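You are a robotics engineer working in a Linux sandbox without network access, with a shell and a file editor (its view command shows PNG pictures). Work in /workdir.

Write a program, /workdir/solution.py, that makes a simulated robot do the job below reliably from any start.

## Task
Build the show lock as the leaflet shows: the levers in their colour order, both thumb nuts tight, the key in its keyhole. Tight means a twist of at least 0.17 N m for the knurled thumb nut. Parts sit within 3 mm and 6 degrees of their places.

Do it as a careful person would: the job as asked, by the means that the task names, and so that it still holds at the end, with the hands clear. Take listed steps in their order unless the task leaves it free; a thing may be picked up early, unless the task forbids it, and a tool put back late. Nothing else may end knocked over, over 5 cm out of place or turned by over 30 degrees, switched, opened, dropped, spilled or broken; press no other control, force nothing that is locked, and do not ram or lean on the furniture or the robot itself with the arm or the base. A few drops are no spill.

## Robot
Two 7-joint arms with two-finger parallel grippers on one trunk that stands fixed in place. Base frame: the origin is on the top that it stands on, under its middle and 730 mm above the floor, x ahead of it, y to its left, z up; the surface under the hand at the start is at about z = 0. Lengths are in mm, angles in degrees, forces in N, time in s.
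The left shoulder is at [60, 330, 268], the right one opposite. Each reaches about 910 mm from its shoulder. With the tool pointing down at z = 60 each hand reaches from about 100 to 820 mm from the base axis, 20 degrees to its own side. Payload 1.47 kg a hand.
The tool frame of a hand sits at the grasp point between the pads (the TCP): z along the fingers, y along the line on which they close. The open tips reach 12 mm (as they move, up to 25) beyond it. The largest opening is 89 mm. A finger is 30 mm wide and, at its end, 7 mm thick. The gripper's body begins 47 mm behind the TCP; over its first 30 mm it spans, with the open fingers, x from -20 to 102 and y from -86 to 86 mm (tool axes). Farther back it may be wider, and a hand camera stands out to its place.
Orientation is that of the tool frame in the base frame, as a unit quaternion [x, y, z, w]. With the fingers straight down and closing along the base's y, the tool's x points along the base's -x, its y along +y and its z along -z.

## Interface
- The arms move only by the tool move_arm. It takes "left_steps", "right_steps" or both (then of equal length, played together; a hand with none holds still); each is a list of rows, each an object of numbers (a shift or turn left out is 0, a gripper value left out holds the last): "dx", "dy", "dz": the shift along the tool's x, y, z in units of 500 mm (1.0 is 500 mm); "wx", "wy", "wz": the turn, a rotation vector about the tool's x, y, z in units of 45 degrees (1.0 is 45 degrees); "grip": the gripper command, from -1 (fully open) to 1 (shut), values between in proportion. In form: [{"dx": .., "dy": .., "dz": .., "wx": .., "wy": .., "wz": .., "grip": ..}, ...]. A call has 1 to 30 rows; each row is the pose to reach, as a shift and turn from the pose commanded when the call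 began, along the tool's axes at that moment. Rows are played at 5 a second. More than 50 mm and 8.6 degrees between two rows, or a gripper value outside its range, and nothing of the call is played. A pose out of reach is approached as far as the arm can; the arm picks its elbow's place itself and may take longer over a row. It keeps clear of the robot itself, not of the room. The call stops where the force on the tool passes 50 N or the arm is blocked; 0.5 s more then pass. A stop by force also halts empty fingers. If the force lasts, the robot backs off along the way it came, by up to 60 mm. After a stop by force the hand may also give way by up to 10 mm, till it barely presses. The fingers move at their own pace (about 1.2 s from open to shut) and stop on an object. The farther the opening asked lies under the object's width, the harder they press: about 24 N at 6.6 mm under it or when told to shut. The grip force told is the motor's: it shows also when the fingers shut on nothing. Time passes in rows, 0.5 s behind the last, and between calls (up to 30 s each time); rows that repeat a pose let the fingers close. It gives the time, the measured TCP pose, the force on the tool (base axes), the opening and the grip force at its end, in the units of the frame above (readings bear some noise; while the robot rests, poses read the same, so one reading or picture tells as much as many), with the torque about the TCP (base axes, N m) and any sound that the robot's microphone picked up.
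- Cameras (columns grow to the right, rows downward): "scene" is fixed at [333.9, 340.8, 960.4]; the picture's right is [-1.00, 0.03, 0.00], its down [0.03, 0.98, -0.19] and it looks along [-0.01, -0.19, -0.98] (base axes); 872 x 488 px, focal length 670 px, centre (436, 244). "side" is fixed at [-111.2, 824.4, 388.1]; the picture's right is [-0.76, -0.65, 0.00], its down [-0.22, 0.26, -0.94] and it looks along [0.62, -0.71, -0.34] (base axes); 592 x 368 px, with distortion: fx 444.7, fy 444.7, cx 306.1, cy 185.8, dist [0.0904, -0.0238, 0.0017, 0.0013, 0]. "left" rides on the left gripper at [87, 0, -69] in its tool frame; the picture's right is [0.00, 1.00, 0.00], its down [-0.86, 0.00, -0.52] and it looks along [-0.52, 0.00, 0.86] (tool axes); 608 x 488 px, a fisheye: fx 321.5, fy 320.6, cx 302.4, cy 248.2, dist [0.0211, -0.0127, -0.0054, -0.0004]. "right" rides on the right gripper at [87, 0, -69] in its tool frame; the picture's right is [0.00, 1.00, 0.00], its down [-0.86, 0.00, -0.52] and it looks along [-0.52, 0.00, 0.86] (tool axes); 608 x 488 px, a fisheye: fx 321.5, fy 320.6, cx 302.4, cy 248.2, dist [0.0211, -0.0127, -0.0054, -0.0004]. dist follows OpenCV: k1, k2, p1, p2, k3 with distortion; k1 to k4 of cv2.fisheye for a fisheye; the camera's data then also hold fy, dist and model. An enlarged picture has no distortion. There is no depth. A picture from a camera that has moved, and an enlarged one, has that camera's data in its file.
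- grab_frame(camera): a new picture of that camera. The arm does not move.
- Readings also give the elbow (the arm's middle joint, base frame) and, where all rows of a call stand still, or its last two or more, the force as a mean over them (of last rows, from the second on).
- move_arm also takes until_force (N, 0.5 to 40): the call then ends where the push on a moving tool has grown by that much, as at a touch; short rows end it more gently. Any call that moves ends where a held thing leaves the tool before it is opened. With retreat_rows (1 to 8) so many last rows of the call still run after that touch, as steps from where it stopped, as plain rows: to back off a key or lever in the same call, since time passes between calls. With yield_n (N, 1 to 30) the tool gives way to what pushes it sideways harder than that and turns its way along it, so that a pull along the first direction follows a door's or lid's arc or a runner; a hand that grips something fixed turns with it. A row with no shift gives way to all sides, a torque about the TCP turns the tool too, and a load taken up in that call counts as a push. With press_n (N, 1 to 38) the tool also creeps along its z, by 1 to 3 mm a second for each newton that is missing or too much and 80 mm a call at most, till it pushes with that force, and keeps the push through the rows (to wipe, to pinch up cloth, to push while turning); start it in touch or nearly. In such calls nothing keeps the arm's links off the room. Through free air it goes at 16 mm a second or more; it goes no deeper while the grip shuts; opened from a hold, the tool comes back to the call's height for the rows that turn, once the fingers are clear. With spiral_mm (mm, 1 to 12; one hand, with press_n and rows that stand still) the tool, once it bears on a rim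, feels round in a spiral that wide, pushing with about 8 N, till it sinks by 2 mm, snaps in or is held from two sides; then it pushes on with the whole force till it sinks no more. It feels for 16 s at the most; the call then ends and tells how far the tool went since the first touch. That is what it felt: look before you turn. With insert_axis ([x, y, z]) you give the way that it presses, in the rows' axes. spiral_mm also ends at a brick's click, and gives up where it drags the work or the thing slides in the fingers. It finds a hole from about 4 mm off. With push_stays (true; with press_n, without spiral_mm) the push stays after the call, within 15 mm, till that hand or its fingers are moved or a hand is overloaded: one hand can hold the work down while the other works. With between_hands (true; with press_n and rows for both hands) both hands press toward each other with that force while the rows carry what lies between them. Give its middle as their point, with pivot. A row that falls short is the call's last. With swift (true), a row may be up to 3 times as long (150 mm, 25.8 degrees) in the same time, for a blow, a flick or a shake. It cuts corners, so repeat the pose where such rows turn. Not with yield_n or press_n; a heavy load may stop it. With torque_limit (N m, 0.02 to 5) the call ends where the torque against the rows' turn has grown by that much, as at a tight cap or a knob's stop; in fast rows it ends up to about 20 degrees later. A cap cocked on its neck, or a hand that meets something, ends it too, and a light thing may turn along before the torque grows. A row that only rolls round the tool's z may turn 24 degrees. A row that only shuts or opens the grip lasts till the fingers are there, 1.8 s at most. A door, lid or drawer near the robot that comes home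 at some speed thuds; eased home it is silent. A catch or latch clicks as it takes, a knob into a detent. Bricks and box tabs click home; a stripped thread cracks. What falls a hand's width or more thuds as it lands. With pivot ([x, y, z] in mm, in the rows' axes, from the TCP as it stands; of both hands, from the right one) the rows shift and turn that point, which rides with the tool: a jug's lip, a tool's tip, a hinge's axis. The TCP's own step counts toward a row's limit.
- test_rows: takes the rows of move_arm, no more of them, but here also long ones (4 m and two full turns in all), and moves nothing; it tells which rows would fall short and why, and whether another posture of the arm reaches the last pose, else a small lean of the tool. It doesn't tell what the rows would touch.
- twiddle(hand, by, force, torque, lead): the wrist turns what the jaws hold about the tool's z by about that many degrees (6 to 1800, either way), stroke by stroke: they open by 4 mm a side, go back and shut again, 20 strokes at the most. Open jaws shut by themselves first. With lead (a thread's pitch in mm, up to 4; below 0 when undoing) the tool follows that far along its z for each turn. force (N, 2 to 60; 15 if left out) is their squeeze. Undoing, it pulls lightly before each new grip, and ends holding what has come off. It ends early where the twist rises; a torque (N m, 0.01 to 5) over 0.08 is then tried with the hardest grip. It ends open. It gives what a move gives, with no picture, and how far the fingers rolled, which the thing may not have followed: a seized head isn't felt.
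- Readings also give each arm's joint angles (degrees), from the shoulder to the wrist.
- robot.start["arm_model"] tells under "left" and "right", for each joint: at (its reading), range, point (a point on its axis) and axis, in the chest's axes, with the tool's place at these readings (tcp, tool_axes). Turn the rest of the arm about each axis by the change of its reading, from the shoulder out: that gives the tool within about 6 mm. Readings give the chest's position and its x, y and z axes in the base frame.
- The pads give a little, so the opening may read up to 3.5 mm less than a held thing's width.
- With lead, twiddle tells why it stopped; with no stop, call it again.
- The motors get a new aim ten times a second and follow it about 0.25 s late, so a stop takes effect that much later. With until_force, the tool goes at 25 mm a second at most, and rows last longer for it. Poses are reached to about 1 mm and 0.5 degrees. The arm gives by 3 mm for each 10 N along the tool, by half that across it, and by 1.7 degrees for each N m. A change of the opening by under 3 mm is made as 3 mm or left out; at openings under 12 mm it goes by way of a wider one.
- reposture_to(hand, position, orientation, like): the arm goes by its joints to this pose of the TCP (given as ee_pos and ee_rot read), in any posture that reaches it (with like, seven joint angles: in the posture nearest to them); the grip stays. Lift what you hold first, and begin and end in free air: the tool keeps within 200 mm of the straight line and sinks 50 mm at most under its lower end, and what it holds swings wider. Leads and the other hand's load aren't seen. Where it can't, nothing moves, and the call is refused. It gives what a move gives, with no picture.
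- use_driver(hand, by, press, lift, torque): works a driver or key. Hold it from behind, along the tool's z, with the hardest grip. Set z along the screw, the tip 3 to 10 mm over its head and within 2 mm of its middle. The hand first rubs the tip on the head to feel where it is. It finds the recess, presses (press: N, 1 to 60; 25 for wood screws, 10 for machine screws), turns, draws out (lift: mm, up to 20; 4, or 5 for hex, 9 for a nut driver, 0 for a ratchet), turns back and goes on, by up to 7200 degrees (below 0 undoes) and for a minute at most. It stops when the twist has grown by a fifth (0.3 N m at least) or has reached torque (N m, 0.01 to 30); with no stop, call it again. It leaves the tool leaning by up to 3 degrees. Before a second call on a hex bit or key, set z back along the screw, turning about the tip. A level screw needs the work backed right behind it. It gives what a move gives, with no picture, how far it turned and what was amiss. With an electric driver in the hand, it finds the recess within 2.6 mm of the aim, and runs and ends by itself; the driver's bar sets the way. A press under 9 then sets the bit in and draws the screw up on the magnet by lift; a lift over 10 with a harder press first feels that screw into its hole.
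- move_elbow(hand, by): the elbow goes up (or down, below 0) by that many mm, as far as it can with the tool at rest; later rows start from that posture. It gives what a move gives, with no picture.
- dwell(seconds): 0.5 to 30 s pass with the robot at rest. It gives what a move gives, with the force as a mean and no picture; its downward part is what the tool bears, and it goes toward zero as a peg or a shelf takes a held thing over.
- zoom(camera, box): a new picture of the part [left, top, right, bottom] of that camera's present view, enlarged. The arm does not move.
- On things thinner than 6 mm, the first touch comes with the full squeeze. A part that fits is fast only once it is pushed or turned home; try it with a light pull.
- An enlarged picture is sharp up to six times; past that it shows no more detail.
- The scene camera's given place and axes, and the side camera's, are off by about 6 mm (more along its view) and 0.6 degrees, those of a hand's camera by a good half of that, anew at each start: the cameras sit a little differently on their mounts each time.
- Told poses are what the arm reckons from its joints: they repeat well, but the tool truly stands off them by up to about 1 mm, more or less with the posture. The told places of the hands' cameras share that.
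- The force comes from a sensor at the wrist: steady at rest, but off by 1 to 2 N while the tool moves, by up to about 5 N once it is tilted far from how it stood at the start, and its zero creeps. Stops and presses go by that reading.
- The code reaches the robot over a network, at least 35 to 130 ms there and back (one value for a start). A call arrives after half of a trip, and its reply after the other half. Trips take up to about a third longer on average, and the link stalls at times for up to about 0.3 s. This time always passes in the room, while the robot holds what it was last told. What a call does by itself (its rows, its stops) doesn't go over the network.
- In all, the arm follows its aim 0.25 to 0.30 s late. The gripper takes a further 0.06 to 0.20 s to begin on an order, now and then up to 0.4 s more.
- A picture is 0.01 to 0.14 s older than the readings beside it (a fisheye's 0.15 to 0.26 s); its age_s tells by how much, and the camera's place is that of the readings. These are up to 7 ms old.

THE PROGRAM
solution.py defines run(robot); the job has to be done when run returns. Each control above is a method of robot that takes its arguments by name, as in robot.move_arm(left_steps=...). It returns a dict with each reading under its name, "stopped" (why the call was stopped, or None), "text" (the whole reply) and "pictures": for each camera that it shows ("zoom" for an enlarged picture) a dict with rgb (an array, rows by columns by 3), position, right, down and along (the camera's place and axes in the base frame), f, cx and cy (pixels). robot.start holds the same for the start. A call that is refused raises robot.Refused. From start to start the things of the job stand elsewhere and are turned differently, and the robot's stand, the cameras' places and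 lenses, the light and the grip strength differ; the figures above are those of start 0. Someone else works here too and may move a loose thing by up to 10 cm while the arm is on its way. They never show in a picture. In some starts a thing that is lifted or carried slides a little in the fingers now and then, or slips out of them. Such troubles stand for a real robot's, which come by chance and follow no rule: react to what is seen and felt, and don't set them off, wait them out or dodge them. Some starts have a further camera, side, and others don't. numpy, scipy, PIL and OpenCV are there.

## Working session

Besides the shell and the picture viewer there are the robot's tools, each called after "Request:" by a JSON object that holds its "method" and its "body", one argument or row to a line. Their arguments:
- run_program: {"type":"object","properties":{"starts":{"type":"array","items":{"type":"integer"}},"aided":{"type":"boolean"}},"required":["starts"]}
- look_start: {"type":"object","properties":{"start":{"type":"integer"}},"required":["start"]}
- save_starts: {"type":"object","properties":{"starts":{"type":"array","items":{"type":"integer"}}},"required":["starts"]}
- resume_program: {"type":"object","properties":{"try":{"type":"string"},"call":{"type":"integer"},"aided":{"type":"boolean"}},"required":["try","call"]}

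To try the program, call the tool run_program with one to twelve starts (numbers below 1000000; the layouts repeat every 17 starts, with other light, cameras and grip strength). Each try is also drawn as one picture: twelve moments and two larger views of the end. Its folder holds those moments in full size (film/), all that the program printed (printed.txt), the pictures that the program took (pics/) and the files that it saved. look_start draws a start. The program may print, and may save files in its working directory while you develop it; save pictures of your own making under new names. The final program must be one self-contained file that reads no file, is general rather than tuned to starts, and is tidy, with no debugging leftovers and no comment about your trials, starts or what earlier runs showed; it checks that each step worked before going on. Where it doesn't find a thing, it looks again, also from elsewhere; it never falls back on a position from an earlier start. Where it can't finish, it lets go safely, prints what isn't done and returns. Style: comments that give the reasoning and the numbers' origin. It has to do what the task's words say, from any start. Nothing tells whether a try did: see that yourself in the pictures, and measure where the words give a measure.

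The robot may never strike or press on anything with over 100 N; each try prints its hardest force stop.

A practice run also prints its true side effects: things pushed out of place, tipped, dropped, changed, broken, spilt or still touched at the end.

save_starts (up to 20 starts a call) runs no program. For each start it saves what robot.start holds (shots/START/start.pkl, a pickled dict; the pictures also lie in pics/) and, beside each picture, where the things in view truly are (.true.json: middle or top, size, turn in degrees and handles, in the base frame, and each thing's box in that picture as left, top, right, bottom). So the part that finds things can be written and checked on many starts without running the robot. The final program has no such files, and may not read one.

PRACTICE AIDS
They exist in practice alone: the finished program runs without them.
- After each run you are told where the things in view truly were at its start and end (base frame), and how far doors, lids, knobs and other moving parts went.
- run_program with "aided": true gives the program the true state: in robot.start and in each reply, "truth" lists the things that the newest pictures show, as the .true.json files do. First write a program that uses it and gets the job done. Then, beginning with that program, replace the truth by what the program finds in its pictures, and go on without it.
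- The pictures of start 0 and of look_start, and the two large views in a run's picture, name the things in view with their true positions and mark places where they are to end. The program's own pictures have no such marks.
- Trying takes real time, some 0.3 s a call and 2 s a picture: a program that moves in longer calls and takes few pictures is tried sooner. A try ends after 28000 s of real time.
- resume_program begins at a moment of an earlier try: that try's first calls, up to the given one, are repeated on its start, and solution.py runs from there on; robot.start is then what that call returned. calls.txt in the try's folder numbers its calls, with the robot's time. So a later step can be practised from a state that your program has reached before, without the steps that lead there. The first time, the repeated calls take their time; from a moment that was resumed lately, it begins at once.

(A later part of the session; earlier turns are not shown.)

```bash
cd /workdir && cat src/00_head.py src/40_arm.py src/45_job.py
```

```text
"""Builds the show lock as its leaflet shows.

The hand cameras do all the seeing. Each thing has an edge model; colour says where to look,
and fitting the model to an enlarged picture says exactly where it is. The cameras are first
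calibrated on the lock case. Before a part goes in, the part in the fingers and the case are
measured from the same spot, so that slips and the arm's own errors cancel. Every step is
checked by touch and by sight before the next begins.

Sizes were measured on close pictures of the parts, seats on the leaflet's view from above.
"""
from collections import Counter, namedtuple
from contextlib import suppress
from dataclasses import dataclass, field
from functools import cache, cached_property
from itertools import chain, compress, islice, product

import cv2
import numpy as np
from numpy.linalg import inv
from scipy.optimize import least_squares
from scipy.spatial import ConvexHull
from scipy.spatial.transform import Rotation


class Trouble(Exception):
    """A step did not work out; it may be worth another attempt."""


class OutOfReach(Trouble):
    """It will not work out as long as the case stands where it does."""


class Setback(Exception):
    """A step that was done has come undone."""


# ---------------------------------------------------------------------------------------
# An arm with its gripper and camera
# ---------------------------------------------------------------------------------------

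OPEN = 88.7
TALLEST = 84.0      # the key in its block
CARRY = 165.0       # TCP height at which any held part passes over it
ELBOW_ROOM = 240.0  # from this distance to its shoulder on, a hand can take any twist
SWUNG = [-150, 44, 121, 113, -37, 94, 33]  # joints of the left arm with its elbow behind it


def tip_reach(gap):
    """How far the finger tips reach beyond the TCP (felt on the table at these openings)."""
    return np.interp(gap, [0, 13, 22, 31, 40, 53, 67, OPEN],
                     [24.8, 25.5, 25.4, 25.0, 24.4, 22.8, 19.8, 12.0])


def finger_shape(gap):
    """Both fingers in the tool's frame: a plate, and a narrower backing that ends short of it.

    They are drawn 0.7 mm too thick, because edges that sink into the soft pads mislead.
    """
    tip, y = tip_reach(gap), gap / 2
    return Shape(*(Prism(rect(-half, half, *sorted((side * near, side * far))), tip - 60, end, (), "")
                   for side in (1, -1)
                   for half, near, far, end in ((15.5, y - 0.7, y + 7.5, tip + 0.5),
                                                (8.5, y + 7, y + 14, tip - 6))))


@cache
def pad_points(gap):
    """Points just inside both fingers' plates, in the tool's frame."""
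    return np.array([(x, side * (gap / 2 + out), tip_reach(gap) - up) for x, side, out, up
                     in product(np.arange(-15, 16, 2.5), (1, -1), (0.8, 5), np.arange(0, 40, 2.5))])


@cache
def hand_points(gap):
    """Points on the hand's outside, in the tool's frame, for keeping it clear of things."""
    tip, y = tip_reach(gap), gap / 2
    half = [(x, y + out, tip) for x in range(-15, 16, 3) for out in (0, 3.5, 7)]
    half += [(x, y + out, tip - up) for x in (-15, 15) for out in (0, 7) for up in range(4, 40, 5)]
    half += [(x, y + out, tip - 7) for x in range(-8, 9, 4) for out in (10, 13)]
    half += [(x, y + 14, tip - 40) for x in (-14, 14)]
    half += [(0, y + 30, tip - 55), (0, y + 47, tip - 66)]
    half += [(x, b, z) for b in (0, 25, 48) for x, z in ((-20, -47), (24, -47))]
    half += [(x, b, z) for b in (0, 22) for x, z in ((-56, -76), (-56, -116), (68, -72),
                                                     (87, -57), (105, -66), (105, -100))]
    half += [(r * np.cos(a), r * np.sin(a), z) for a in np.linspace(0, np.pi, 5)
             for r, z in ((45, -130), (45, -190), (55, -250), (55, -310))]
    return np.vstack([half, np.multiply(half, [1, -1, 1])])


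def eased(length, stride):
    """Shares of a way, row by row: speeding up and slowing down, no row longer than stride."""
    n = int(1.5 * length / stride) + 2
    u = np.arange(1, n + 1) / n
    return u * u * (3 - 2 * u)


class Arm:
    def __init__(self, robot, side, readings, table):
        self.robot, self.side, self.readings, self.table = robot, side, readings, table
        self.sign = 1 if side == "left" else -1
        # The right forearm passes over other people's things, so it must not come down low.
        self.most_tilt = 71 if side == "left" else 46
        self.shoulder = np.add(robot.start["arm_model"][side]["point"][0],
                               robot.start["chest position"])
        self.lens = robot.start["pictures"][side]
        self.mount = inv(self.pose) @ View(self.lens).told
        self.fix, self.calibrated, self.stuck = np.eye(4), False, False
        self.short = []  # poses that tested as in reach, but were not

    # --- readings

    def call(self, name, **arguments):
        try:
            reply = getattr(self.robot, name)(**arguments)
        except self.robot.Refused as refusal:
            raise Trouble(f"{name} was refused: {refusal}") from refusal
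        self.readings.update({k: v for k, v in reply.items() if k.startswith(("left_", "right_"))})
        return reply

    @property
    def pose(self):
        T = np.eye(4)
        T[:3, :3] = Rotation.from_quat(self.readings[self.side + "_ee_rot"]).as_matrix()
        T[:3, 3] = self.readings[self.side + "_ee_pos"]
        return T

    @property
    def gap(self):
        return self.readings[self.side + "_finger_gap"]

    @property
    def joints(self):
        return self.readings[self.side + "_joint angles"]

    # --- plain moves

    def rows(self, poses, start):
        rows, last = [], np.zeros(3)
        for T in poses:
            v = between(start, T)
            other_way = v[3:] * (1 - 360 / (np.linalg.norm(v[3:]) + 1e-9))
            last = min(v[3:], other_way, key=lambda w: np.linalg.norm(w - last))
            rows.append(dict(zip(("dx", "dy", "dz", "wx", "wy", "wz"),
                                 np.r_[v[:3] / 500, last / 45].tolist())))
        return {self.side + "_steps": rows}

    def play(self, poses, within=6.0, **options):
        """Runs through the poses; returns why it was stopped, if it was."""
        for batch in (poses[i:i + 30] for i in range(0, len(poses), 30)):
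            stopped = self.call("move_arm", **self.rows(batch, self.pose), **options)["stopped"]
            if stopped and "left the tool" in stopped:
                raise Trouble("the part has slipped out of the fingers")
            if stopped:
                return stopped
            if np.abs(between(self.pose, batch[-1])).max() > within:
                self.fall_short(batch[-1])
        return None

    def fall_short(self, goal):
        """Rows count from the pose commanded, so that has to come back to where the arm is."""
        self.stuck = True
        self.short.append(goal)
        self.call("move_arm", **self.rows(self.line(self.pose, start=goal), goal))
        raise Trouble(f"the {self.side} arm has fallen short of its goal")

    def line(self, target, stride=30.0, start=None):
        start = self.pose if start is None else start
        v = between(start, target)
        length = max(np.linalg.norm(v[:3]), np.linalg.norm(v[3:]) * stride / 6)
        return [start @ step(v * s) for s in eased(length, stride)]

    def run(self, poses, within=6.0):
        if stopped := self.play(poses, within):
            raise Trouble(f"the {self.side} arm was stopped: {stopped}")

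    def move(self, target, stride=30.0, within=6.0):
        self.run(self.line(target, stride) + [target] * 2, within)

    def settle(self, target):
        """The motors' aim comes in steps of 1 mm and 0.46 degrees; this finds the nearest."""
        if np.abs(between(self.pose, target)).max() > 2:
            self.move(target, 12, within=2.5)
        # More than two steps would only wind the aim up against whatever holds the arm back.
        given = 0
        while given < 2:
            shift, turn = (target - self.pose)[:3, 3], between(self.pose, target)[3:]
            shift *= np.abs(shift) > 0.55
            turn *= np.abs(turn) > 0.33
            if not shift.any() and not turn.any():
                return
            self.run([pose(*shift) @ self.pose @ step(np.r_[0, 0, 0, turn])] * 3)
            given += np.abs([shift, turn]).max()

    def feel(self, target, force=4.0, stride=2.0):
        """Goes straight to the target but stops at a touch; returns the way that is left."""
        start = self.pose
        v = between(start, target)
        n = int(np.linalg.norm(v[:3]) / stride) + 1
        # Under a lighter touch than that, the arm gives by 0.3 mm for each newton.
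        self.play([start @ step(v * k / n) for k in range(1, n + 1)] + [target],
                  within=3.5 + 0.3 * force, until_force=force)
        return between(self.pose, target)[:3] @ v[:3] / (np.linalg.norm(v[:3]) + 1e-9)

    def set_gap(self, gap):
        grip = float(np.clip(1 - 2 * gap / OPEN, -1, 1))
        self.call("move_arm", **{self.side + "_steps": [{"grip": grip}] * 2})

    # --- longer ways

    def polar(self, T):
        """Bearing and distance from the shoulder, height, the wrist's twist, and its lean."""
        dx, dy = T[:2, 3] - self.shoulder[:2]
        bearing, yaw = np.degrees(np.arctan2(dy, dx)), yaw_of(T) + 180
        lean = between(downward(*T[:3, 3], yaw), T)[3:]
        return np.r_[bearing, np.hypot(dx, dy), T[2, 3], wrap(yaw - bearing - 180), lean]

    def from_polar(self, p):
        a = np.radians(p[0])
        x, y = self.shoulder[:2] + p[1] * np.array([np.cos(a), np.sin(a)])
        return downward(x, y, p[2], p[3] + p[0] + 180) @ step(np.r_[0, 0, 0, p[4:]])

    def way(self, goal):
        """Up, round the shoulder and down. The wrist never twists through its end stop."""
        a, b = self.polar(self.pose), self.polar(goal)
        joint = self.sign * self.joints[6]
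        a[3] = joint + wrap(a[3] - joint)
        high = [np.maximum(p, np.r_[-999, ELBOW_ROOM, CARRY, [-999] * 4]) for p in (a, b)]
        # Farther to the side than this stand the camera's post and the other arm.
        ahead = [np.r_[np.clip(p[0], -68, 68), p[1:]] for p in high]
        corners = [a, high[0], *ahead, high[1], b]
        poses = []
        for p, q in zip(corners, corners[1:]):
            d = q - p
            turn = np.linalg.norm(np.r_[d[0] + d[3], d[4:]]) + np.linalg.norm(d[4:]) / 2
            length = max(np.linalg.norm([np.radians(d[0]) * max(p[1], q[1]), d[1], d[2]]), 5 * turn)
            if length > 0.5:
                poses += [self.from_polar(p + d * s) for s in eased(length, 38)]
        return poses + [goal]

    def reaches(self, goal, *then):
        poses = self.way(goal)
        if any(self.table.in_leaflet(apply(T, hand_points(0))) for T in poses
               if np.abs(between(self.pose, T)).max() > 20):
            return False
        keep = np.unique(np.linspace(0, len(poses) - 1, 30 - len(then)).round().astype(int))
        try:
            reply = self.call("test_rows", **self.rows([poses[i] for i in keep] + list(then), self.pose))
        except Trouble:
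            return False
        return "every row is in reach" in reply["text"]

    def travel(self, goal):
        self.run(self.way(goal) + [goal])

    def retire(self, bearing, swung=False):
        """Goes out into free air and sorts the joints there; the left shoulder may swing round."""
        twist = 0 if swung else np.clip(self.polar(self.pose)[3], -90, 90)
        T = self.from_polar([bearing, 400, 330, twist, 0, 0, 0])
        if self.reaches(T):
            self.travel(T)
        like = SWUNG if swung else [-self.sign * float(bearing), -20, 0, 120, 0, 75, self.sign * twist]
        self.call("reposture_to", hand=self.side, position=T[:3, 3].tolist(), like=like,
                  orientation=Rotation.from_matrix(T[:3, :3]).as_quat().tolist())
        self.stuck = False

    def unwind(self):
        """Long ways can wind the shoulder's joints against each other, toward their stops."""
        if self.stuck or abs(self.joints[2]) > 40:
            self.retire(np.clip(self.polar(self.pose)[0], -40, 55))

    def strain(self, T):
        """A rough measure of how awkward a pose is; infinite if it is not worth testing."""
        wrist = apply(T, [0, 0, -300])[:2]
        own, other = (np.linalg.norm(wrist - self.shoulder[:2] * [1, side]) for side in (1, -1))
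        # If the tool points far outward, the wrist flips over and the elbow drops.
        tilt, outward = 180 - lean_of(T), 90 - angle(T[:3, 2], (T[:3, 3] - self.shoulder) * [1, 1, 0])
        if (not 165 < own < 735 or other < 110 or tilt > self.most_tilt
                or outward > (40 if tilt < 46 else 15)):
            return np.inf
        twist = abs(self.polar(T)[3])
        short = sum(np.linalg.norm((T - U)[:2, 3]) < 25 and np.abs(between(T, U)[3:]).max() < 25
                    for U in self.short)
        return (max(0, ELBOW_ROOM - own) / 10 + max(0, own - 650) / 12 + max(0, 190 - other) / 15
                + max(0, twist - 140) / 10 + twist / 300 + 14 * short)

    # --- seeing

    def aim(self, point, distance, twist, tilt, apart_from=None):
        """Takes the camera to where it looks straight at the point; False if it cannot.

        If another eye is given, the two have to look from directions 20 degrees apart.
        """
        T = downward(0, 0, 0, self.polar(pose(*point))[0] + 180 + twist, tilt)
        camera = T @ self.mount
        sight = camera[:3, 2]
        if apart_from is not None and angle(-sight, apart_from - point) < 20:
            return False
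        fingers = apply(T, hand_points(0))[:, 2].min() - camera[2, 3]
        distance = max(distance, (TALLEST + 8 - point[2] - fingers) / -sight[2])
        T = pose(*(point - distance * sight - camera[:3, 3])) @ T
        if not self.reaches(T):
            return False
        self.travel(T)
        self.rest()
        return True

    def rest(self):
        """A picture is up to 0.26 s older than its pose, so the arm has to stand still first."""
        self.call("dwell", seconds=0.5)

    def view(self, picture):
        return View(picture, self.fix, [(finger_shape(self.gap), self.pose)])

    def look(self):
        return self.view(self.call("grab_frame", camera=self.side)["pictures"][self.side])

    def look_closely(self, points, margin):
        """An enlarged picture that just holds the points, with a margin (mm) round them."""
        lens = View(self.lens)
        lens.pose = self.pose @ self.mount @ self.fix
        height, width = lens.image.shape[:2]
        uv = np.clip(lens.project(points), 0, [width, height])
        margin *= self.lens["f"] / np.linalg.norm(points.mean(0) - lens.eye)
        half = np.clip(np.ptp(uv, axis=0).max() / 2 + margin, width / 12, height / 2)
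        middle = np.clip((uv.min(0) + uv.max(0)) / 2, half, [width - half, height - half])
        box = np.r_[middle - half, middle + half].tolist()
        return self.view(self.call("zoom", camera=self.side, box=box)["pictures"]["zoom"])


# ---------------------------------------------------------------------------------------
# The job: which parts, in what order, where they go and how they are held
# ---------------------------------------------------------------------------------------

# pose is the tool's in the part's frame; the penalty ranks grips that would all do.
Grip = namedtuple("Grip", "pose width penalty", defaults=(0.0,))
# A place where the pads can close on a part, across its x, y or z, or on a round section.
Pinch = namedtuple("Pinch", "point across width")
X, Y, Z, ROUND = 0, 1, 2, None
ALL_ROUND = range(0, 360, 20)
# Any farther, and the camera (positive tilts) or the gripper's body would meet the table.
TILTS = (0, 15, -15, 25, 35, -30, -45, -55)


def grips(x, y, tip, width, yaws, penalty=0.0):
    """Upright grips with the finger tips at (x, y, tip)."""
    return [Grip(downward(x, y, tip + tip_reach(width), yaw), width, penalty) for yaw in yaws]


def corner_grips(frame, x, z, depth, width, yaws_and_tilts, penalty):
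    """Tilted grips. The fingers' lower edge passes through (x, 0, z) and ends depth beyond it."""
    return [Grip(frame @ downward(x, 0, z, yaw, tilt) @ pose(-15 * np.sign(tilt), 0, depth - tip_reach(width)),
                 width, penalty) for yaw, tilt in yaws_and_tilts]


@dataclass(eq=False)
class Part:
    name: str
    shape: Shape
    colour: str
    patch: tuple             # least and greatest area of that colour, seen from above
    period: int = 360        # it is the same after this turn; 0 if it is round
    rests: tuple = (0,)      # heights at which it waits
    seat: np.ndarray = None  # its place in the case
    entry: float = 0.0       # height of its underside just above what it has to go into or over
    grips: list = field(default_factory=list)    # those that it can be put in with
    pinches: list = field(default_factory=list)  # for moving it to a better place first
    turners: list = field(default_factory=list)  # grips for turning it right side up
    flips: bool = False      # it is the same upside down
    snag: float = 6.0        # least height above its place at which it could get stuck
    pose: np.ndarray = None  # on the table, or in the case once it is seated
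    seated: bool = False
    ending: tuple = None     # the plan by which it is to go in
    last_seen: np.ndarray = None
    failed: list = field(default_factory=list)   # poses that have been tried in vain
    fumbles: int = 0         # how often in a row it could not be taken

    @property
    def turns(self):
        return range(0, 360, self.period) if self.period else ALL_ROUND

    def failures(self, T, within=15):
        return sum(np.abs(between(T, U)).max() < within for U in self.failed)

    def off_upright(self, down):
        """How far it would be from lying as it can be put in from; the key may lie flat."""
        turn = angle(down, -UP)
        return abs(turn - 90) if self.shape is KEY else min(turn, 180 - turn) if self.flips else turn

    def pinch_grips(self):
        """Ways to pinch it however it lies, with the tool tilted about its closing line."""
        floor = self.shape.lowest(self.pose) + 0.8
        for point, across, width in self.pinches:
            point, axis = apply(self.pose, point), self.pose[:3, Z if across is ROUND else across]
            bearing, rise = np.degrees(np.arctan2(axis[1], axis[0])), 90 - angle(axis, UP)
            if across is ROUND:
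                sides = product(ALL_ROUND if abs(rise) > 72 else (bearing, bearing + 180), [0])
            else:
                # A slight lean is put right by the pads as they close.
                roll = rise * (abs(rise) > 8)
                sides = [(bearing - 90, roll), (bearing + 90, -roll)] if abs(rise) < 35 else []
            for (yaw, roll), tilt, x in product(sides, TILTS, range(-10, 11, 5)):
                # The point lies x off the pads' middle, and no deeper in than the floor allows.
                T = pose(*point, yaw, roll=roll) @ downward(0, 0, 0, 0, tilt)
                T = T @ pose(-x, 0, -tip_reach(width))
                deepest = (apply(T, hand_points(width + 2))[:, 2].min() - floor) / -T[2, 2]
                for depth in np.arange(min(9, deepest), min(2.5, point[2] - floor - 0.6), -3):
                    grip = inv(self.pose) @ T @ pose(z=depth)
                    if not self.shape.contains(apply(grip, pad_points(width))).any():
                        yield Grip(grip, width, (abs(tilt) + abs(roll) + abs(x)) / 10 + (9 - depth) / 2)

    def presses(self):
        """Ways to set the shut fingers on top of it."""
        points = apply(self.pose, self.shape.whole.points)
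        middle = apply(self.pose, self.shape.balance)
        for spot in [middle, *(0.7 * points + 0.3 * middle)[::len(points) // 8]]:
            under = np.linalg.norm(points[:, :2] - spot[:2], axis=1) < 16
            for yaw, tilt in product(range(0, 360, 30), (0, 25)) if under.any() else ():
                yield from corner_grips(inv(self.pose) @ pose(*spot[:2], 0, yaw), 0, points[under, 2].max(),
                                        0, 0, [(0, tilt)], np.linalg.norm(spot - middle) / 10 + tilt / 5)


def parts_in_order():
    parts = [
        # No finger fits between latch and wall, so it is held where its head sticks out. Where
        # the robot's own body is in the way there, the hand leans over the case.
        Part("latch bar", LATCH, "steel", (300, 1800), seat=pose(25, 33, FLOOR), entry=RIM + 3,
             grips=grips(43, 0, 3, 13.4, [0]) + corner_grips(pose(), 28, 24, 23, 13.4, [(0, 25)], 6),
             pinches=[Pinch((31, 0, 10), Y, 13.4), Pinch((31, 0, 10), Z, 20),
                      Pinch((37, -4, 10), X, 27.9), Pinch((37, -4, 16), X, 27.9),
                      *(Pinch((x, 0, 4), *side) for x in (-25, 0) for side in ((Y, 5.7), (Z, 8)))]),
        # The pivot stands at the very end of the bolt's slot; 0.3 mm inward gives it room.
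        Part("bolt", BOLT, "brass", (1300, 4000), seat=pose(21.4, 2, FLOOR), entry=RIM + 3,
             grips=grips(36.9, 0, 7, 37.4, [90, 270]),
             pinches=[Pinch((30, 0, 10.6), Y, 21.6), Pinch((34, 0, 10.6), Z, 20),
                      Pinch((44, 0, 10.6), Y, 21.6), Pinch((44, 0, 10.6), Z, 20),
                      Pinch((36.9, 0, 11), X, 37.4), Pinch((36.9, 0, 16), X, 37.4),
                      Pinch((0, 0, 1.8), Y, 16)]),
        # Holding the sleeve 3 mm off centre keeps the fingers from the wall. Should it have to be
        # put right later, they must stay above the levers.
        Part("sleeve", SLEEVE, "copper", (50, 600), seat=pose(*KEYWAY, FLOOR), entry=FLOOR + 7,
             grips=grips(0, 3, 13, 15, [90, 270]) + grips(0, 3, 19.3, 15, [90, 270], 20),
             flips=True, snag=4,
             pinches=[Pinch((0, 0, z), ROUND, 15) for z in (4.5, 11.5, 18.5)]
             + [Pinch((0, 0, 11.5), Z, 23)]),
        Part("follower", FOLLOWER, "brass", (130, 900), 180, seat=pose(*FOLLOWER_SEAT, FLOOR),
             entry=FLOOR + 7, grips=grips(0, 0, 25.3, 13.6, ALL_ROUND), snag=3.5,
             pinches=[Pinch((0, 0, z), ROUND, 13.6) for z in (3, 25, 29)] + [Pinch((0, 0, 16), Z, 32)])]
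    # Levers are held at the window end, where the fingers miss the sleeve. On their ribs the
    # finger tips can reach below them.
    for layer, name in enumerate(("red", "blue", "gold", "green", "purple")):
        parts.append(Part(name + " lever", LEVER, name.replace("gold", "brass"), (700, 2200),
                          rests=(18, 0), seat=pose(-1, 2, FLOOR + 3.55 + 3 * layer), entry=RIM + 3,
                          grips=grips(27, 0, -1.5, 30, [0, 180]) + grips(27, 0, 0.3, 30, [0, 180], 9),
                          pinches=[Pinch((3, 0, 1.5), Y, 30), Pinch((18, 0, 1.5), Y, 30),
                                   Pinch((-0.2, 0, 1.5), X, 58.5), Pinch((22, 0, 1.5), Z, 3),
                                   Pinch((-15, 0, 1.5), Z, 3)],
                          turners=corner_grips(pose(z=3, roll=180), 23, 0.2, 0, 30,
                                               [(180, 25), (0, -50)], 3)))
    parts += [
        Part("collar", COLLAR, "steel", (40, 330), 0, (18, 0), seat=pose(*PIVOT, FLOOR + 18.55),
             entry=RIM + 3, grips=grips(0, 0, 0.8, 15, ALL_ROUND), flips=True, snag=3,
             pinches=[Pinch((0, 0, 2.5), ROUND, 15), Pinch((0, 0, 2.5), Z, 4.6)]),
        Part("cover", COVER, "black", (130, 750), rests=(18, 9, 0), seat=pose(0, 0, RIM + 0.1),
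             entry=STUD_TOP + 3, grips=grips(-4, 10, 8, 17, [0, 180]), snag=8,
             pinches=[Pinch((-4, 10, 17), ROUND, 17)])]
    parts += [Part("nut", NUT, "brass", (250, 750), 0, seat=pose(*stud, RIM + 4.05),
                   entry=STUD_TOP + 3, grips=grips(0, 0, 4.5, 23, ALL_ROUND),
                   pinches=[Pinch((0, 0, z), ROUND, 23) for z in (6, 11)] + [Pinch((0, 0, 6.5), Z, 13)])
              for stud in STUDS]
    # The key is held across its bow, so that the camera sees its ring and its bit. If it lies
    # flat, the hand leans one way to take it and the other way to put it in.
    flat = [grip for side in (0, 180) for grip in corner_grips(
        pose(yaw=side, pitch=90), -64.5, -0.9, 0, 25.8, [(180, -45), (180, -55), (0, 35)], 20)]
    # It can lean farthest toward its bit; with its foot that way too, it leans less.
    return parts + [Part("key", KEY, "steel", (200, 1000), entry=RIM + 8, snag=12,
                         seat=pose(KEYWAY[0], KEYWAY[1] - 0.5, FLOOR),
                         grips=grips(0, 0, 52, 25.8, [0, 180]) + flat,
                         pinches=[Pinch((0, 0, 64.5), Y, 25.8), Pinch((0, -4.3, 12), Y, 14.7)])]
```

```bash
cd /workdir && cat src/65_plan.py
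```

```text
# ---------------------------------------------------------------------------------------
# Planning: which arm, which grip, and by way of which place
# ---------------------------------------------------------------------------------------

LATCH_OUT = 13.0  # the latch goes in this far out, so that the fingers stay outside the wall
SLACK = 10.0      # the fingers come down this much wider than the part
SNUG = 5.0        # or this much, where there is no more room
CLUTTER = 18.0    # the rests are this high; few other things on the mat are higher

Plan = namedtuple("Plan", "cost arm grip gap target", defaults=(None,))


def hover(T):
    """Where the hand waits and looks: 115 mm off, partly above and partly behind."""
    return raised(T @ pose(z=-69), 46)


def lift(part, T):
    """The way up with a part, slowly off its rest; the key has to leave its block as well."""
    return raised(T, 12), raised(T, 46 if part.shape is KEY else 13), hover(T)


def pushing(grip, out):
    """The shut fingers, leaning as in that grip, with their edge this far from the latch's nose."""
    # The nose, at y = -6, meets the middle of one finger, 16 mm above its tip.
    return downward(51 + out, -2.5, 20, 0, 180 - lean_of(grip.pose)) @ pose(-15, 0, 16 - tip_reach(0))


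def release(arm, part, grip):
    """The best attitude in which to let a held part go: cost, pose, and its pose at rest.

    Best is to end upright, with little to topple and little to fall once the hand is down.
    """
    shape, hand = part.shape, apply(grip.pose, hand_points(grip.width + SNUG))
    attitudes = [np.eye(4)] + [pose(pitch=180)] * part.flips
    attitudes += [downward(0, 0, 0, 0, tilt) @ inv(grip.pose) for tilt in range(-70, 61, 5)]
    options = []
    for T in attitudes:
        if 180 - lean_of(T @ grip.pose) < arm.most_tilt:
            down = shape.settles(-T[2, :3])
            low = min(shape.lowest(T), apply(T, hand)[:, 2].min())
            cost = part.off_upright(down) / 3 + angle(-T[2, :3], down) / 8 + shape.lowest(T) - low
            T = pose(*-apply(T, shape.centre)[:2], -low) @ T
            options.append((cost, T, down))
    cost, T, down = min(options, key=lambda option: option[0])
    return cost, T, shape.laid(T, down)


class Planner(Bench):
    def endings(self, part):
        """Every way to put the part in that leaves the hand room."""
        # The grips are made to fit the case as it is at the part's turn; only the key's lean over it.
        later = [(p.shape, self.where(p)) for p in self.parts[self.parts.index(part) + 1:] if p.seated]
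        room = self.map.room(self.things(part) if part is self.key else self.surroundings(part) + later, 0)
        for arm, grip, turn in product(self.arms, part.grips, part.turns):
            target = part.seat @ pose(LATCH_OUT * (part.shape is LATCH), yaw=turn)
            T = self.case.pose @ target @ grip.pose
            if room(apply(T, hand_points(grip.width))) >= 2:
                cost = 1.5 * arm.strain(T) + grip.penalty + 4 * part.failures(T)
                yield Plan(cost, arm, grip, grip.width + SNUG, target)

    def approaches(self, part):
        """Returns a function: the ways in which the arms can come at the part with a grip."""
        room, wary = (self.map.room(self.ribs_and_things(part), height) for height in (CLUTTER, 45))

        def ways(grip):
            T = part.pose @ grip.pose
            # Shutting a little too far shows whether anything else would be caught as well.
            if lean_of(T) < 122 or room(apply(T, hand_points(max(0, grip.width - 2)))) < 0:
                return []
            options = []
            for slack, tightness in ((SLACK, 0), (SNUG, 2)) if grip.width else ((0, 0),):
                points = hand_points(grip.width + slack)
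                points = np.vstack([apply(T @ pose(z=-back), points) for back in (0, 15, 40)])
                if (margin := room(points)) >= 0:
                    options.append((16 / (2 + margin) + tightness + 4 * (wary(points) < 0), slack))
            if not options:
                return []
            cost, slack = min(options)
            return [Plan(cost + 8 * part.failures(T) + arm.strain(T) + 3 * (arm is not self.active),
                         arm, grip, grip.width + slack) for arm in self.arms if arm.strain(T) < np.inf]
        return ways

    def can_work(self, arm, part, T, gap):
        """The robot keeps clear of its own left foot, so toward that a little must be to spare."""
        toward = self.left.shoulder[:2] - T[:2, 3]
        if np.linalg.norm(toward) < 220 and abs(arm.gap - gap) > 3.5:
            # Reach is tested with the fingers as they stand.
            arm.set_gap(gap)
        return arm.reaches(hover(T), T, pose(*2 * unit(toward)) @ T, *lift(part, T))

    def first_in_reach(self, part, plans, stations):
        """The cheapest plan whose stations, each a pose and a gap, its arm can reach."""
        plans, tested = sorted((p for p in plans if p.cost < np.inf), key=lambda p: p.cost), {}
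        for arm in dict.fromkeys(p.arm for p in plans):
            self.use(arm)
            for plan in [p for p in plans if p.arm is arm][:150]:
                for T, gap in stations(plan):
                    key = arm.side, (np.round(T, 2) + 0.0).tobytes()
                    if key not in tested:
                        tested[key] = self.can_work(arm, part, T, gap)
                    if not tested[key]:
                        break
                else:
                    return plan
        return None

    def plan(self, part):
        """How to take the part, if it can be; without a target it has to be moved first."""
        def at_part(plan):
            return [(part.pose @ plan.grip.pose, plan.gap)]

        def at_case(plan):
            push = self.case.pose @ part.seat @ pushing(plan.grip, LATCH_OUT + 5), 0
            return ([(self.case.pose @ plan.target @ plan.grip.pose, plan.grip.width + SNUG)]
                    + [push] * (part.shape is LATCH))

        ways, every = self.approaches(part), [e for e in self.endings(part) if e.cost < np.inf]
        # It is only turned over if there is no way to put it in as it lies.
        every = [e for e in every if lean_of(part.pose @ e.grip.pose) > 122] or every
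        # Rather than come to an awkward ending, or one that has failed, the part changes hands.
        for most in (20, 45):
            endings = [ending for ending in every if ending.cost - ending.grip.penalty < most]
            direct = [way._replace(cost=way.cost + ending.cost, target=ending.target)
                      for ending in endings for way in ways(ending.grip) if way.arm is ending.arm]
            part.ending = self.first_in_reach(part, direct, lambda plan: at_part(plan) + at_case(plan))
            if part.ending:
                return part.ending
            part.ending = self.first_in_reach(part, endings, at_case)
            if part.ending:
                break
        else:
            raise OutOfReach(f"no arm can reach the place of the {part.name}")
        moves = []
        for grip in chain(part.pinch_grips(), part.turners):
            moves += [way._replace(cost=way.cost + grip.penalty + release(way.arm, part, grip)[0])
                      for way in ways(grip)]
        return self.first_in_reach(part, moves, at_part)

    def plan_drag(self, part, goal):
        """Where to set the shut fingers on the part, to draw it along to that pose."""
        ways, room = self.approaches(part), self.map.room(self.ribs_and_things(part), CLUTTER)
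        track = [part.pose @ step(share * between(part.pose, goal)) for share in np.linspace(0, 1, 9)]
        plans = [way._replace(cost=way.cost + grip.penalty) for grip in part.presses()
                 if all(room(apply(T @ grip.pose, hand_points(0))) >= 0 for T in track)
                 for way in ways(grip)]
        return self.first_in_reach(part, plans, lambda p: [(T @ p.grip.pose, 0) for T in track[::8]])

    def ways_out(self, part):
        """Poses to which a hemmed-in part could be dragged for a better hold, the best first."""
        room = self.map.room(self.ribs_and_things(part), CLUTTER)
        points, holds = apply(part.pose, part.shape.whole.points), list(part.pinch_grips())
        hands = [apply(part.pose @ grip.pose, hand_points(grip.width + SNUG))
                 for grip in holds[::len(holds) // 40 + 1] + part.grips]
        # It may lean on something at first, but must not plough on through it.
        leeway = 16 * (room(points + 4 * UP) < 0)

        def merit(v):
            track = np.linspace(0, v, int(np.linalg.norm(v) / 7) + 1)[1:]
            margins = np.array([[room(points + u + up * UP) for up in (1, 4, 10)] for u in track])
            ploughed = np.linalg.norm(track[margins[:, 1] < 0], axis=1).max(initial=0)
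            return (np.mean(np.minimum(margins, 8) + 8 * (margins >= 0))
                    - 2 * max(0, ploughed - leeway) - 20 * (margins[-1, 1] < 0)
                    + 10 * any(room(hand + v) >= 1 for hand in hands)
                    - np.linalg.norm(v) / 30 + self.chance.uniform(0, 1))

        shifts = [apply(pose(yaw=a), [length, 0, 0])
                  for a, length in product(range(0, 360, 15), (15, 30, 60, 100, 150))]
        return [pose(*v) @ part.pose for v in sorted(shifts, key=merit, reverse=True)[:6]]

    def plan_slide(self):
        """How to slide the case away from the left foot, and by what shift.

        42 mm keeps it within the 5 cm that anything may end from where it was.
        """
        case, room = self.case, self.map.room(self.surroundings(), CLUTTER)
        plans = [way for ways in [self.approaches(case)] for grip in case.grips for way in ways(grip)]
        away = unit((case.pose[:3, 3] - self.left.shoulder) * [1, 1, 0])
        footprint = apply(case.pose, CASE.points) * [1, 1, 0]
        for length, turn in product((42, 28), (0, 25, -25, 50, -50)):
            shift = length * apply(pose(yaw=turn), away)
            ends = case.pose, pose(*shift) @ case.pose
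            if min(room(footprint + share * shift) for share in (0.5, 1)) >= 2:
                if plan := self.first_in_reach(case, plans, lambda p: [(T @ p.grip.pose, p.gap) for T in ends]):
                    return plan, shift
        return None, None

    def free_place(self, arm, part):
        """Where on the mat this arm can let the part go, and how the part will lie there."""
        room, grip, then = self.map.room(self.ribs_and_things(part), 45), self.held, part.ending
        _, T, resting = release(arm, part, grip)
        tool, next_tool = T @ grip.pose, resting @ then.grip.pose
        points = [apply(U, part.shape.points[::6]) * [1, 1, 0] for U in (T, resting)]
        # What stands about may be taller than assumed, so the wrist keeps well above it.
        hand = hand_points(grip.width + SLACK)
        points.append(apply(tool, hand) - np.outer(hand[:, 2] < -120, 60 * UP))
        ready = lean_of(next_tool) > 122
        if ready:
            points.append(apply(next_tool, hand_points(then.grip.width + SLACK)))
        points, options = np.vstack(points).clip((-np.inf, -np.inf, 0)), []
        for x, y in product(range(160, 480, 20), range(-140, 500, 20)):
            if room(np.array([[x, y, 0]])) == 14 and self.map.on_mat(np.array([[x, y + 90, 0]])):
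                for place in (pose(x, y, 0, yaw) for yaw in range(0, 360, 30)):
                    margin = room(apply(place, points))
                    if margin >= 4 and (cost := arm.strain(place @ tool)) < np.inf:
                        cost += 24 / margin + 4 * part.failures(place, within=50)
                        cost += then.arm.strain(place @ next_tool if ready else place @ tool)
                        # Both arms are at ease from 230 mm off the left foot.
                        cost += max(0, 230 - np.linalg.norm((x, y) - self.left.shoulder[:2])) / 10
                        options.append((cost + np.linalg.norm((place - arm.pose)[:2, 3]) / 300, place))
        for _, place in sorted(options, key=lambda option: option[0])[:60]:
            if arm.reaches(hover(place @ tool), place @ tool):
                part.failed.append(place)
                return place @ T, place @ resting
        raise Trouble(f"there is no free place for the {part.name}")
```

```bash
cd /workdir && cat src/60_bench.py
```

```text
# ---------------------------------------------------------------------------------------
# Finding things
# ---------------------------------------------------------------------------------------

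# Spots that the left camera looks down on, with the wrist's twist. The first six cover the
# table; the others show it again from other sides.
LOOKOUTS = [(300, 180, 135), (270, 400, 135), (470, 370, 135), (470, 140, 135), (430, -70, 90),
            (250, -40, 135), (250, 130, -120), (350, -120, -90), (430, 120, -120),
            (420, 330, -120), (290, 340, -120), (330, 230, 90)]
SURE = 0.68    # wrong shapes and wrong turns score under 0.6, right ones over 0.75
LIKELY = 0.55  # enough for a thing that is expected just there


class Bench:
    """Knows where everything is, and looks again when it does not."""

    def __init__(self, robot):
        readings = dict(robot.start)
        # The arms' feet, and the camera's post between them.
        self.map = TableMap([(robot.start["arm_model"][side]["point"][0][:2], 62)
                             for side in ("left", "right")] + [((0, 0), 52)])
        self.arms = [Arm(robot, side, readings, self.map) for side in ("left", "right")]
        self.left, self.right = self.arms
        self.active = self.right
        # The case can be held by a wall, above the latch and between the other parts.
        self.case = Part("case", CASE, "black", (7000, 19000), grips=[
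            *grips(30, -44.5, RIM - 11, 3, [0, 180]), *grips(-25, -44.5, RIM - 11, 3, [0, 180]),
            *grips(-10, 44.5, RIM - 11, 3, [0, 180]), *grips(-62.5, -3, RIM - 11, 3, [90, 270])])
        self.block = Part("key's block", BLOCK, "wood", (1200, 3800))
        self.parts = parts_in_order()
        self.key, self.levers = self.parts[-1], [p for p in self.parts if p.shape is LEVER]
        self.ribs = {}
        self.held = None  # the grip on the part in the active hand
        self.case_lost = self.case_slid = False
        self.current, self.done = self.case, []
        self.chance = np.random.default_rng(0)

    # --- what is known

    def where(self, part):
        return self.case.pose @ part.pose if part.seated else part.pose

    def things(self, but=None):
        """Shapes and poses of all that is known."""
        return [(p.shape, self.where(p)) for p in [self.case, self.block, *self.parts]
                if p is not but and p.pose is not None]

    def hiders(self, but=None):
        """Those that hide what is behind them; the cover is clear."""
        return [(shape, T) for shape, T in self.things(but) if shape is not COVER]

    def ribs_and_things(self, but=None):
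        return self.things(but) + [(RIB, T) for T in self.ribs.values()]

    def surroundings(self, but=None):
        """Those that are not part of the lock."""
        return [(shape, T) for shape, T in self.ribs_and_things(but)
                if np.linalg.norm((T - self.case.pose)[:2, 3]) > 70]

    def note(self, part, T):
        if part.flips and T[2, 2] < -0.5:
            T = T @ pose(z=2 * part.shape.centre[2], pitch=180)
        part.pose, part.last_seen = T, apply(T, part.shape.centre)
        if part.shape is LEVER and abs(T[2, 3] - 18) < 1 and lean_of(T) < 2:
            self.ribs.setdefault(part, raised(T, -T[2, 3]))

    # --- the arms

    def park(self, arm):
        if arm is self.left:
            # Its shoulder bulges to one side; swung round, it lets the right hand near its foot.
            arm.retire(55, swung=True)
        else:
            arm.retire(-25)

    def use(self, arm):
        """One arm works at a time; the other waits off to its side."""
        if arm is not self.active:
            self.park(self.active)
            self.active = arm
        if not self.held:
            arm.unwind()
        if not arm.calibrated and self.case.pose is not None:
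            self.calibrate(arm)

    def calibrate(self, arm):
        """Finds the camera's true place: only from there does the case seem to keep still."""
        told, seen = [], []
        # Were the case always in mid-picture, its turn could not be told from the camera's.
        for twist, dx, dy in ((140, 50, 0), (70, 0, 50), (0, 50, -50), (-70, 0, -50), (-140, 50, 50)):
            spots = [(self.case.pose[:3, 3] + [side * dx, side * dy, 30], 250, twist, tilt)
                     for tilt, side in ((-10, 1), (-10, -1), (-28, 1), (10, -1))]
            if any(arm.aim(*spot) for spot in spots):
                view = arm.look_closely(apply(self.case.pose, CASE.corners), 14)
                # The camera is off most along its view, which makes the case seem higher or lower.
                starts = [search(CASE, view, [self.case.pose @ pose(z=z, yaw=a) for a in (-2, 0, 2)], 20)[0]
                          for z in range(-18, 19, 3)]
                found = self.fit_case(starts, view, (20, 20, 20, 2, 2, 5))
                if found.score > SURE:
                    told.append(view.told)
                    seen.append(inv(view.pose) @ found.pose)

        def misfit(v):
            # A degree counts as 2 mm. The last terms: the case stands on the table, and the
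            # camera is within some 4 mm and 0.4 degrees of its told place.
            fix, case = step(v[:6]), self.case.pose @ step(v[6:])
            return np.concatenate([between(case, T @ fix @ S) * [1, 1, 1, 2, 2, 2]
                                   for T, S in zip(told, seen)]
                                  + [[0.3 * case[2, 3]], 0.04 * v[:3], 0.4 * v[3:6]])

        while len(told) >= 3:
            solved = least_squares(misfit, np.zeros(12))
            errors = np.abs(solved.fun[:6 * len(told)])
            if errors.max() < 1.2:
                arm.fix, arm.calibrated = step(solved.x[:6]), True
                return self.note(self.case, self.case.pose @ step(solved.x[6:]))
            del told[errors.argmax() // 6], seen[errors.argmax() // 6]
        raise self.lose_case(f"the {arm.side} camera could not be calibrated on the case")

    # --- searching

    def scan(self, arm, wanted):
        """Looks for the wanted things, upright, from where the arm is."""
        view = arm.look()
        if arm.calibrated:
            self.map.add(view)
        for part in wanted:
            for spot in patches(view, part):
                taken = any(np.linalg.norm(apply(T, shape.centre)[:2] - spot[:2]) < 14
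                            for shape, T in self.things() if shape not in (CASE, COVER))
                if part.pose is None and not taken:
                    close = arm.look_closely(spot[None], 1.25 * part.shape.radius + 10)
                    found = recognise(part, close, spot)
                    if found.score > SURE:
                        self.note(part, found.pose)

    def tour(self, lookouts):
        """Takes the left camera over one spot after another."""
        for x, y, twist in lookouts:
            self.use(self.left)
            if self.left.aim(np.array([x, y, 0.0]), 380, twist, -28):
                yield

    def look_round(self, point, distance, apart_from=None):
        """Takes the camera to one side of the point after another, never twice to the same spot."""
        arm = self.active
        for twist in sorted((130, 50, 0, -50, -130), key=lambda t: abs(t - arm.polar(arm.pose)[3])):
            twist += self.chance.uniform(-15, 15)
            tilts = (-20, 0, -35, 20) if apart_from is None else (-5, -20, 20)
            if any(arm.aim(point, distance, twist, tilt, apart_from) for tilt in tilts):
                yield

    def survey(self, wanted, at_least):
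        for n, _ in enumerate(self.tour(LOOKOUTS), 1):
            self.scan(self.left, [p for p in wanted if p.pose is None])
            if n >= at_least and all(p.pose is not None for p in wanted):
                break
        for shape, T in self.ribs_and_things():
            self.map.explain(shape, T)

    def find(self, part):
        """Looks for a thing that is not where it was: first about there, then everywhere."""
        part.pose = None
        if part is self.key and self.find_key_in_block():
            return
        last = np.r_[LOOKOUTS[0][:2], 0] if part.last_seen is None else part.last_seen * [1, 1, 0]
        lookouts = sorted(LOOKOUTS, key=lambda spot: np.linalg.norm(spot[:2] - last[:2]))
        for n, _ in enumerate(chain(self.look_round(last, 300), self.tour(lookouts))):
            if self.hunt(part, last, thorough=n > 0):
                return self.review_neighbours(part)
        raise Trouble(f"the {part.name} is nowhere to be seen")

    def hunt(self, part, last, thorough):
        """Looks for a part that may have fallen, from where the arm is."""
        arm, wide = self.active, self.active.look()
        self.review_case(wide)
        known, guesses = self.ribs_and_things(part), []
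        lookalikes = [(p.shape, self.where(p)) for p in self.parts
                      if p.colour == part.colour and p.pose is not None]
        spots, mat = patches(wide, part, lookalikes, fallen=True), mat_colour(wide.image)
        # The case's board can pass for copper or brass, so patches on it get a turn of their own.
        spots = sorted(spots, key=lambda spot: np.linalg.norm(spot - last))
        on_case = CASE.contains(apply(inv(self.case.pose), np.reshape(spots, (-1, 3))) * [1, 1, 0] + UP)
        spots = [*islice(compress(spots, ~on_case), 3), *islice(compress(spots, on_case), 2)]
        if part.shape in (COVER, KEY) and np.linalg.norm(last - self.case.pose[:3, 3]) < 90:
            # If these drop into their places, the one's colour is lost and the other stands on end.
            T = self.case.pose @ part.seat
            view = arm.look_closely(apply(T, part.shape.corners), 10)
            shape = view.model(part.shape, T)
            starts = search(shape, view, [T @ pose(yaw=a) for a in range(-12, 13, 3)], 8, 3)
            guesses.append((best_fit(shape, starts, [view], [5] * 6, 2.5, self.hiders(part)), view))
            spots.append(apply(T, part.shape.centre))
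        elif thorough and part.shape is not LEVER and np.linalg.norm(arm.pose[:2, 3] - last[:2]) < 200:
            # On another part of its own colour it makes no patch.
            spots.append(last + [0, 0, FLOOR])
        for spot in spots:
            view = heed_colour(arm.look_closely(spot[None], 1.6 * part.shape.radius + 14), part, mat, spot)
            found = recognise_fallen(part, view, spot, known, level=True)
            if found.score < SURE + 0.1 and thorough and np.linalg.norm(spot - last) < 120:
                found = max(found, recognise_fallen(part, view, spot, known, level=False),
                            key=lambda f: f.score)
            guesses.append((found, view))
        return any(found.score > LIKELY and self.confirm(part, found.pose, view, mat)
                   for found, view in sorted(guesses, key=lambda guess: -guess[0].score))

    def confirm(self, part, T, first, mat):
        """One picture tells the ray on which a part lies, a second from aside how far along."""
        arm, shape, centre = self.active, part.shape, apply(T, part.shape.centre)
        if any(p is not part and p.shape is shape and p.pose is not None and shape is not LEVER
               and np.linalg.norm(apply(self.where(p), shape.centre) - centre) < 12 for p in self.parts):
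            return False
        # Turned over about its length, a lying part may look much the same.
        turn = (180 * (lean_of(T) > 45), 0, 0) if shape is KEY else (0, 0, 180)
        over = T @ pose(*shape.centre, *turn) @ pose(*-shape.centre)
        starts = [U for V in (T, over) for U in first.nearer_and_farther(shape, V, range(-24, 25, 3))]
        for _ in islice(self.look_round(centre, 200, first.eye), 3):
            second = arm.look_closely(np.vstack([apply(U, shape.corners) for U in starts]), 5)
            options = [first, heed_colour(second, part, mat, centre)], [9] * 6, 2.5, self.hiders(part)
            T, score = best_fit(shape.whole, starts, *options)
            # A flat thing tipped one way looks much as if tipped the other; most lie at rest.
            at_rest = fit(shape.whole, shape.laid(T, shape.settles(-T[2, :3])), *options)
            if at_rest.score > score - 0.05:
                T, score = at_rest
            # A shape that has only latched on to the edges of another thing is sunk in that thing.
            core = apply(T, shape.whole.points - 1.5 * shape.whole.outward)
            sunk = max(other.contains(apply(inv(U), core)).mean() for other, U in self.things(part))
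            if score > SURE and sunk < 0.25:
                self.note(part, shape.settled(T))
                self.review_case(arm.look())
                return True
        return False

    def lose_case(self, why):
        self.case_lost = True
        return Trouble(why)

    def find_case(self):
        """With parts in it the case's colour is no guide, but it cannot have gone far."""
        arm, (x, y), yaw = self.active, self.case.pose[:2, 3], yaw_of(self.case.pose)
        for _ in self.look_round(np.array([x, y, 0]), 340):
            view, starts = arm.look(), []
            for dx, dy in product((-75, 0, 75), repeat=2):
                poses = [pose(x + dx, y + dy, 0, yaw + a) for a in np.arange(-80, 81, 2.5)]
                starts += search(CASE, view, poses, 40, 2)
            found = max((self.fit_case([T], view, (9, 9, 5, 0.5, 0.5, 5)) for T in starts),
                        key=lambda f: f.score)
            if found.score > SURE:
                self.case_lost = False
                return self.note(self.case, found.pose)
        raise Trouble("the case is nowhere to be seen")

    def find_key_in_block(self):
        """That is where it waits, and where it falls back to if it slips early."""
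        for _ in range(2):
            if self.block.pose is None:
                self.find(self.block)
            for _ in islice(self.look_round(apply(self.block.pose, KEY.centre), 230), 3):
                if self.look_at_key(self.active):
                    return True
            if self.look_at_loose(self.active, self.block):
                return False
            self.block.pose = None
        return False

    # --- measuring

    def look_at_key(self, arm):
        """Measures the key in its block, which shows its turn better than it does itself."""
        corners = np.vstack([BLOCK.corners, apply(KEY_IN_BLOCK, KEY.corners)])
        view = arm.look_closely(apply(self.block.pose, corners), 8)
        if not self.measure_loose(self.block, view):
            return False
        T = self.block.pose @ KEY_IN_BLOCK
        found = fit(view.model(KEY, T), T, [view], (1, 1, 1, 2, 2, 5), 2.5, self.hiders(self.key))
        if found.score > LIKELY:
            self.note(self.key, T)
        return found.score > LIKELY

    def look_at_loose(self, arm, part):
        """Measures a loose part from close by; False if it has gone."""
        if part is self.key and self.block.pose is not None and np.allclose(
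                part.pose, self.block.pose @ KEY_IN_BLOCK):
            return self.look_at_key(arm)
        return self.measure_loose(part, arm.look_closely(apply(part.pose, part.shape.corners), 10))

    def measure_loose(self, part, view):
        T, shape = part.pose, view.model(part.shape, part.pose)
        middle = pose(*apply(T, shape.centre))
        turned = [middle @ pose(yaw=a) @ inv(middle) @ T for a in (-3, 0, 3)]
        found = best_fit(shape, [T] + search(shape, view, turned, 8, 2), [view],
                         lying_freedom(part.shape), 2.5, self.hiders(part))
        if found.score > LIKELY + 0.05:
            self.note(part, found.pose)
        return found.score > LIKELY + 0.05

    def fit_case(self, starts, view, freedom, held=()):
        # The cover's own edges would be taken for those of the walls below it.
        contents = [(p.shape, starts[0] @ p.pose) for p in self.parts if p.seated]
        return best_fit(CASE, starts, [view], freedom, 2, contents + list(held))

    def review_case(self, view):
        """Whatever falls on the case or is dragged over it may shift it."""
        if angle(view.pose[:3, 2], self.case.pose[:3, 3] - view.eye) < 30:
            with suppress(Trouble):
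                self.measure_case(view)

    def review_neighbours(self, part):
        """The same goes for loose parts. One that is not seen may only be hidden."""
        for other in self.parts:
            T = other.pose
            near = T is not None and np.linalg.norm(other.last_seen - part.last_seen) < 70
            if near and other is not part and not other.seated:
                if not self.look_at_loose(self.active, other):
                    other.pose = None
                    self.scan(self.active, [other])
                    other.pose = T if other.pose is None else other.pose

    def measure_case(self, view, held=()):
        freedom = 3, 3, 0.15, 0.1, 0.1, 2
        T = pose(*self.case.pose[:2, 3], 0, yaw_of(self.case.pose))
        found = self.fit_case([T], view, freedom, held)
        if found.score < SURE:
            starts = search(CASE, view, [T @ pose(yaw=a) for a in range(-8, 9, 2)], 15, 3)
            found = self.fit_case([found.pose] + starts, view, freedom, held)
        if found.score < LIKELY:
            raise self.lose_case("the case is not where it was")
        self.case_lost = False
        self.note(self.case, found.pose)

    def look_at_seated(self, arm, part):
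        """The part's pose in the case, or None if it is not about where it is expected."""
        T = self.where(part)
        view = arm.look_closely(apply(T, part.shape.corners), 8)
        shape = view.model(part.shape, T)
        starts, freedom, pivot = [T], (2, 2, 0.5, 0.5, 0.5, 3), None
        if part.shape is NUT:
            # It can only be higher or lower on its stud.
            freedom = 0.3, 0.3, 4, 0.5, 0.5, 1
        if part is self.key:
            # It can only lean, about a point halfway between its foot and its hole in the cover.
            freedom, pivot = (0.4, 0.4, 0.1, 3, 3, 3), pose(z=14)
            starts = [T @ pivot @ pose(roll=a, pitch=b) @ inv(pivot)
                      for a, b in product((0, 3, 6, -3), (0, 3, -3))]
        options = [view], freedom, 2, self.hiders(part), pivot
        found = best_fit(shape, starts, *options)
        if found.score < SURE:
            starts = search(shape, view, [T @ pose(yaw=a) for a in range(-12, 13, 3)], 8, 3)
            found = best_fit(shape, [found.pose] + starts, *options)
        return inv(self.case.pose) @ found.pose if found.score > LIKELY else None

    def look_at_held(self, arm, part, grip, lifted=True):
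        """The grip as it really is; the pads fix three of its six freedoms.

        One picture hardly tells x from z. Before the lift z is known, as the part still lies
        there; after it, what changes is that the part sinks or swings.
        """
        T = arm.pose @ inv(grip.pose)
        # The taller it is, the farther its foot can swing.
        view = arm.look_closely(apply(T, part.shape.corners), 6 + part.shape.high[2] / 10)
        shape, pads = view.model(part.shape, T), grip.pose @ pose(z=tip_reach(grip.width) - 6)
        spin = 6 if part.shape.radius < 20 or part.shape is COVER else 0.7
        starts, roll = [T], 0.5
        if part is self.key:
            # Its round bow can also roll between the pads, and then looks just the same.
            starts, roll = [T @ BOW @ pose(roll=a) @ inv(BOW) for a in range(-12, 13, 3)], 3
        freedom = (0.2, 0.4, 2, roll, 1.5, spin) if lifted else (2, 0.5, 0.3, roll + 0.2, 0.5, spin)
        options = dict(others=self.hiders(part), axes=pads)
        found = best_fit(shape, starts, [view], freedom, 2, **options)
        if found.score < SURE or np.abs(between(T @ pads, found.pose @ pads))[:3].max() > 1.5:
            slides = product((-3, 0, 3), (0, 3, 6) if lifted else (0,), (-20, -10, 0, 10, 20))
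            slid = [U @ pads @ pose(x, 0, z, pitch=pitch) @ inv(pads)
                    for x, z, pitch in slides for U in starts[::2]]
            other = best_fit(shape, slid, [view], (1, 0.5, 5 if lifted else 0.3, roll, 8, spin),
                             **options)
            found = other if other.score > found.score + 0.08 else found
        if found.score < 0.45:
            raise Trouble(f"the {part.name} is not in the fingers as it should be")
        return grip._replace(pose=inv(found.pose) @ arm.pose)
```

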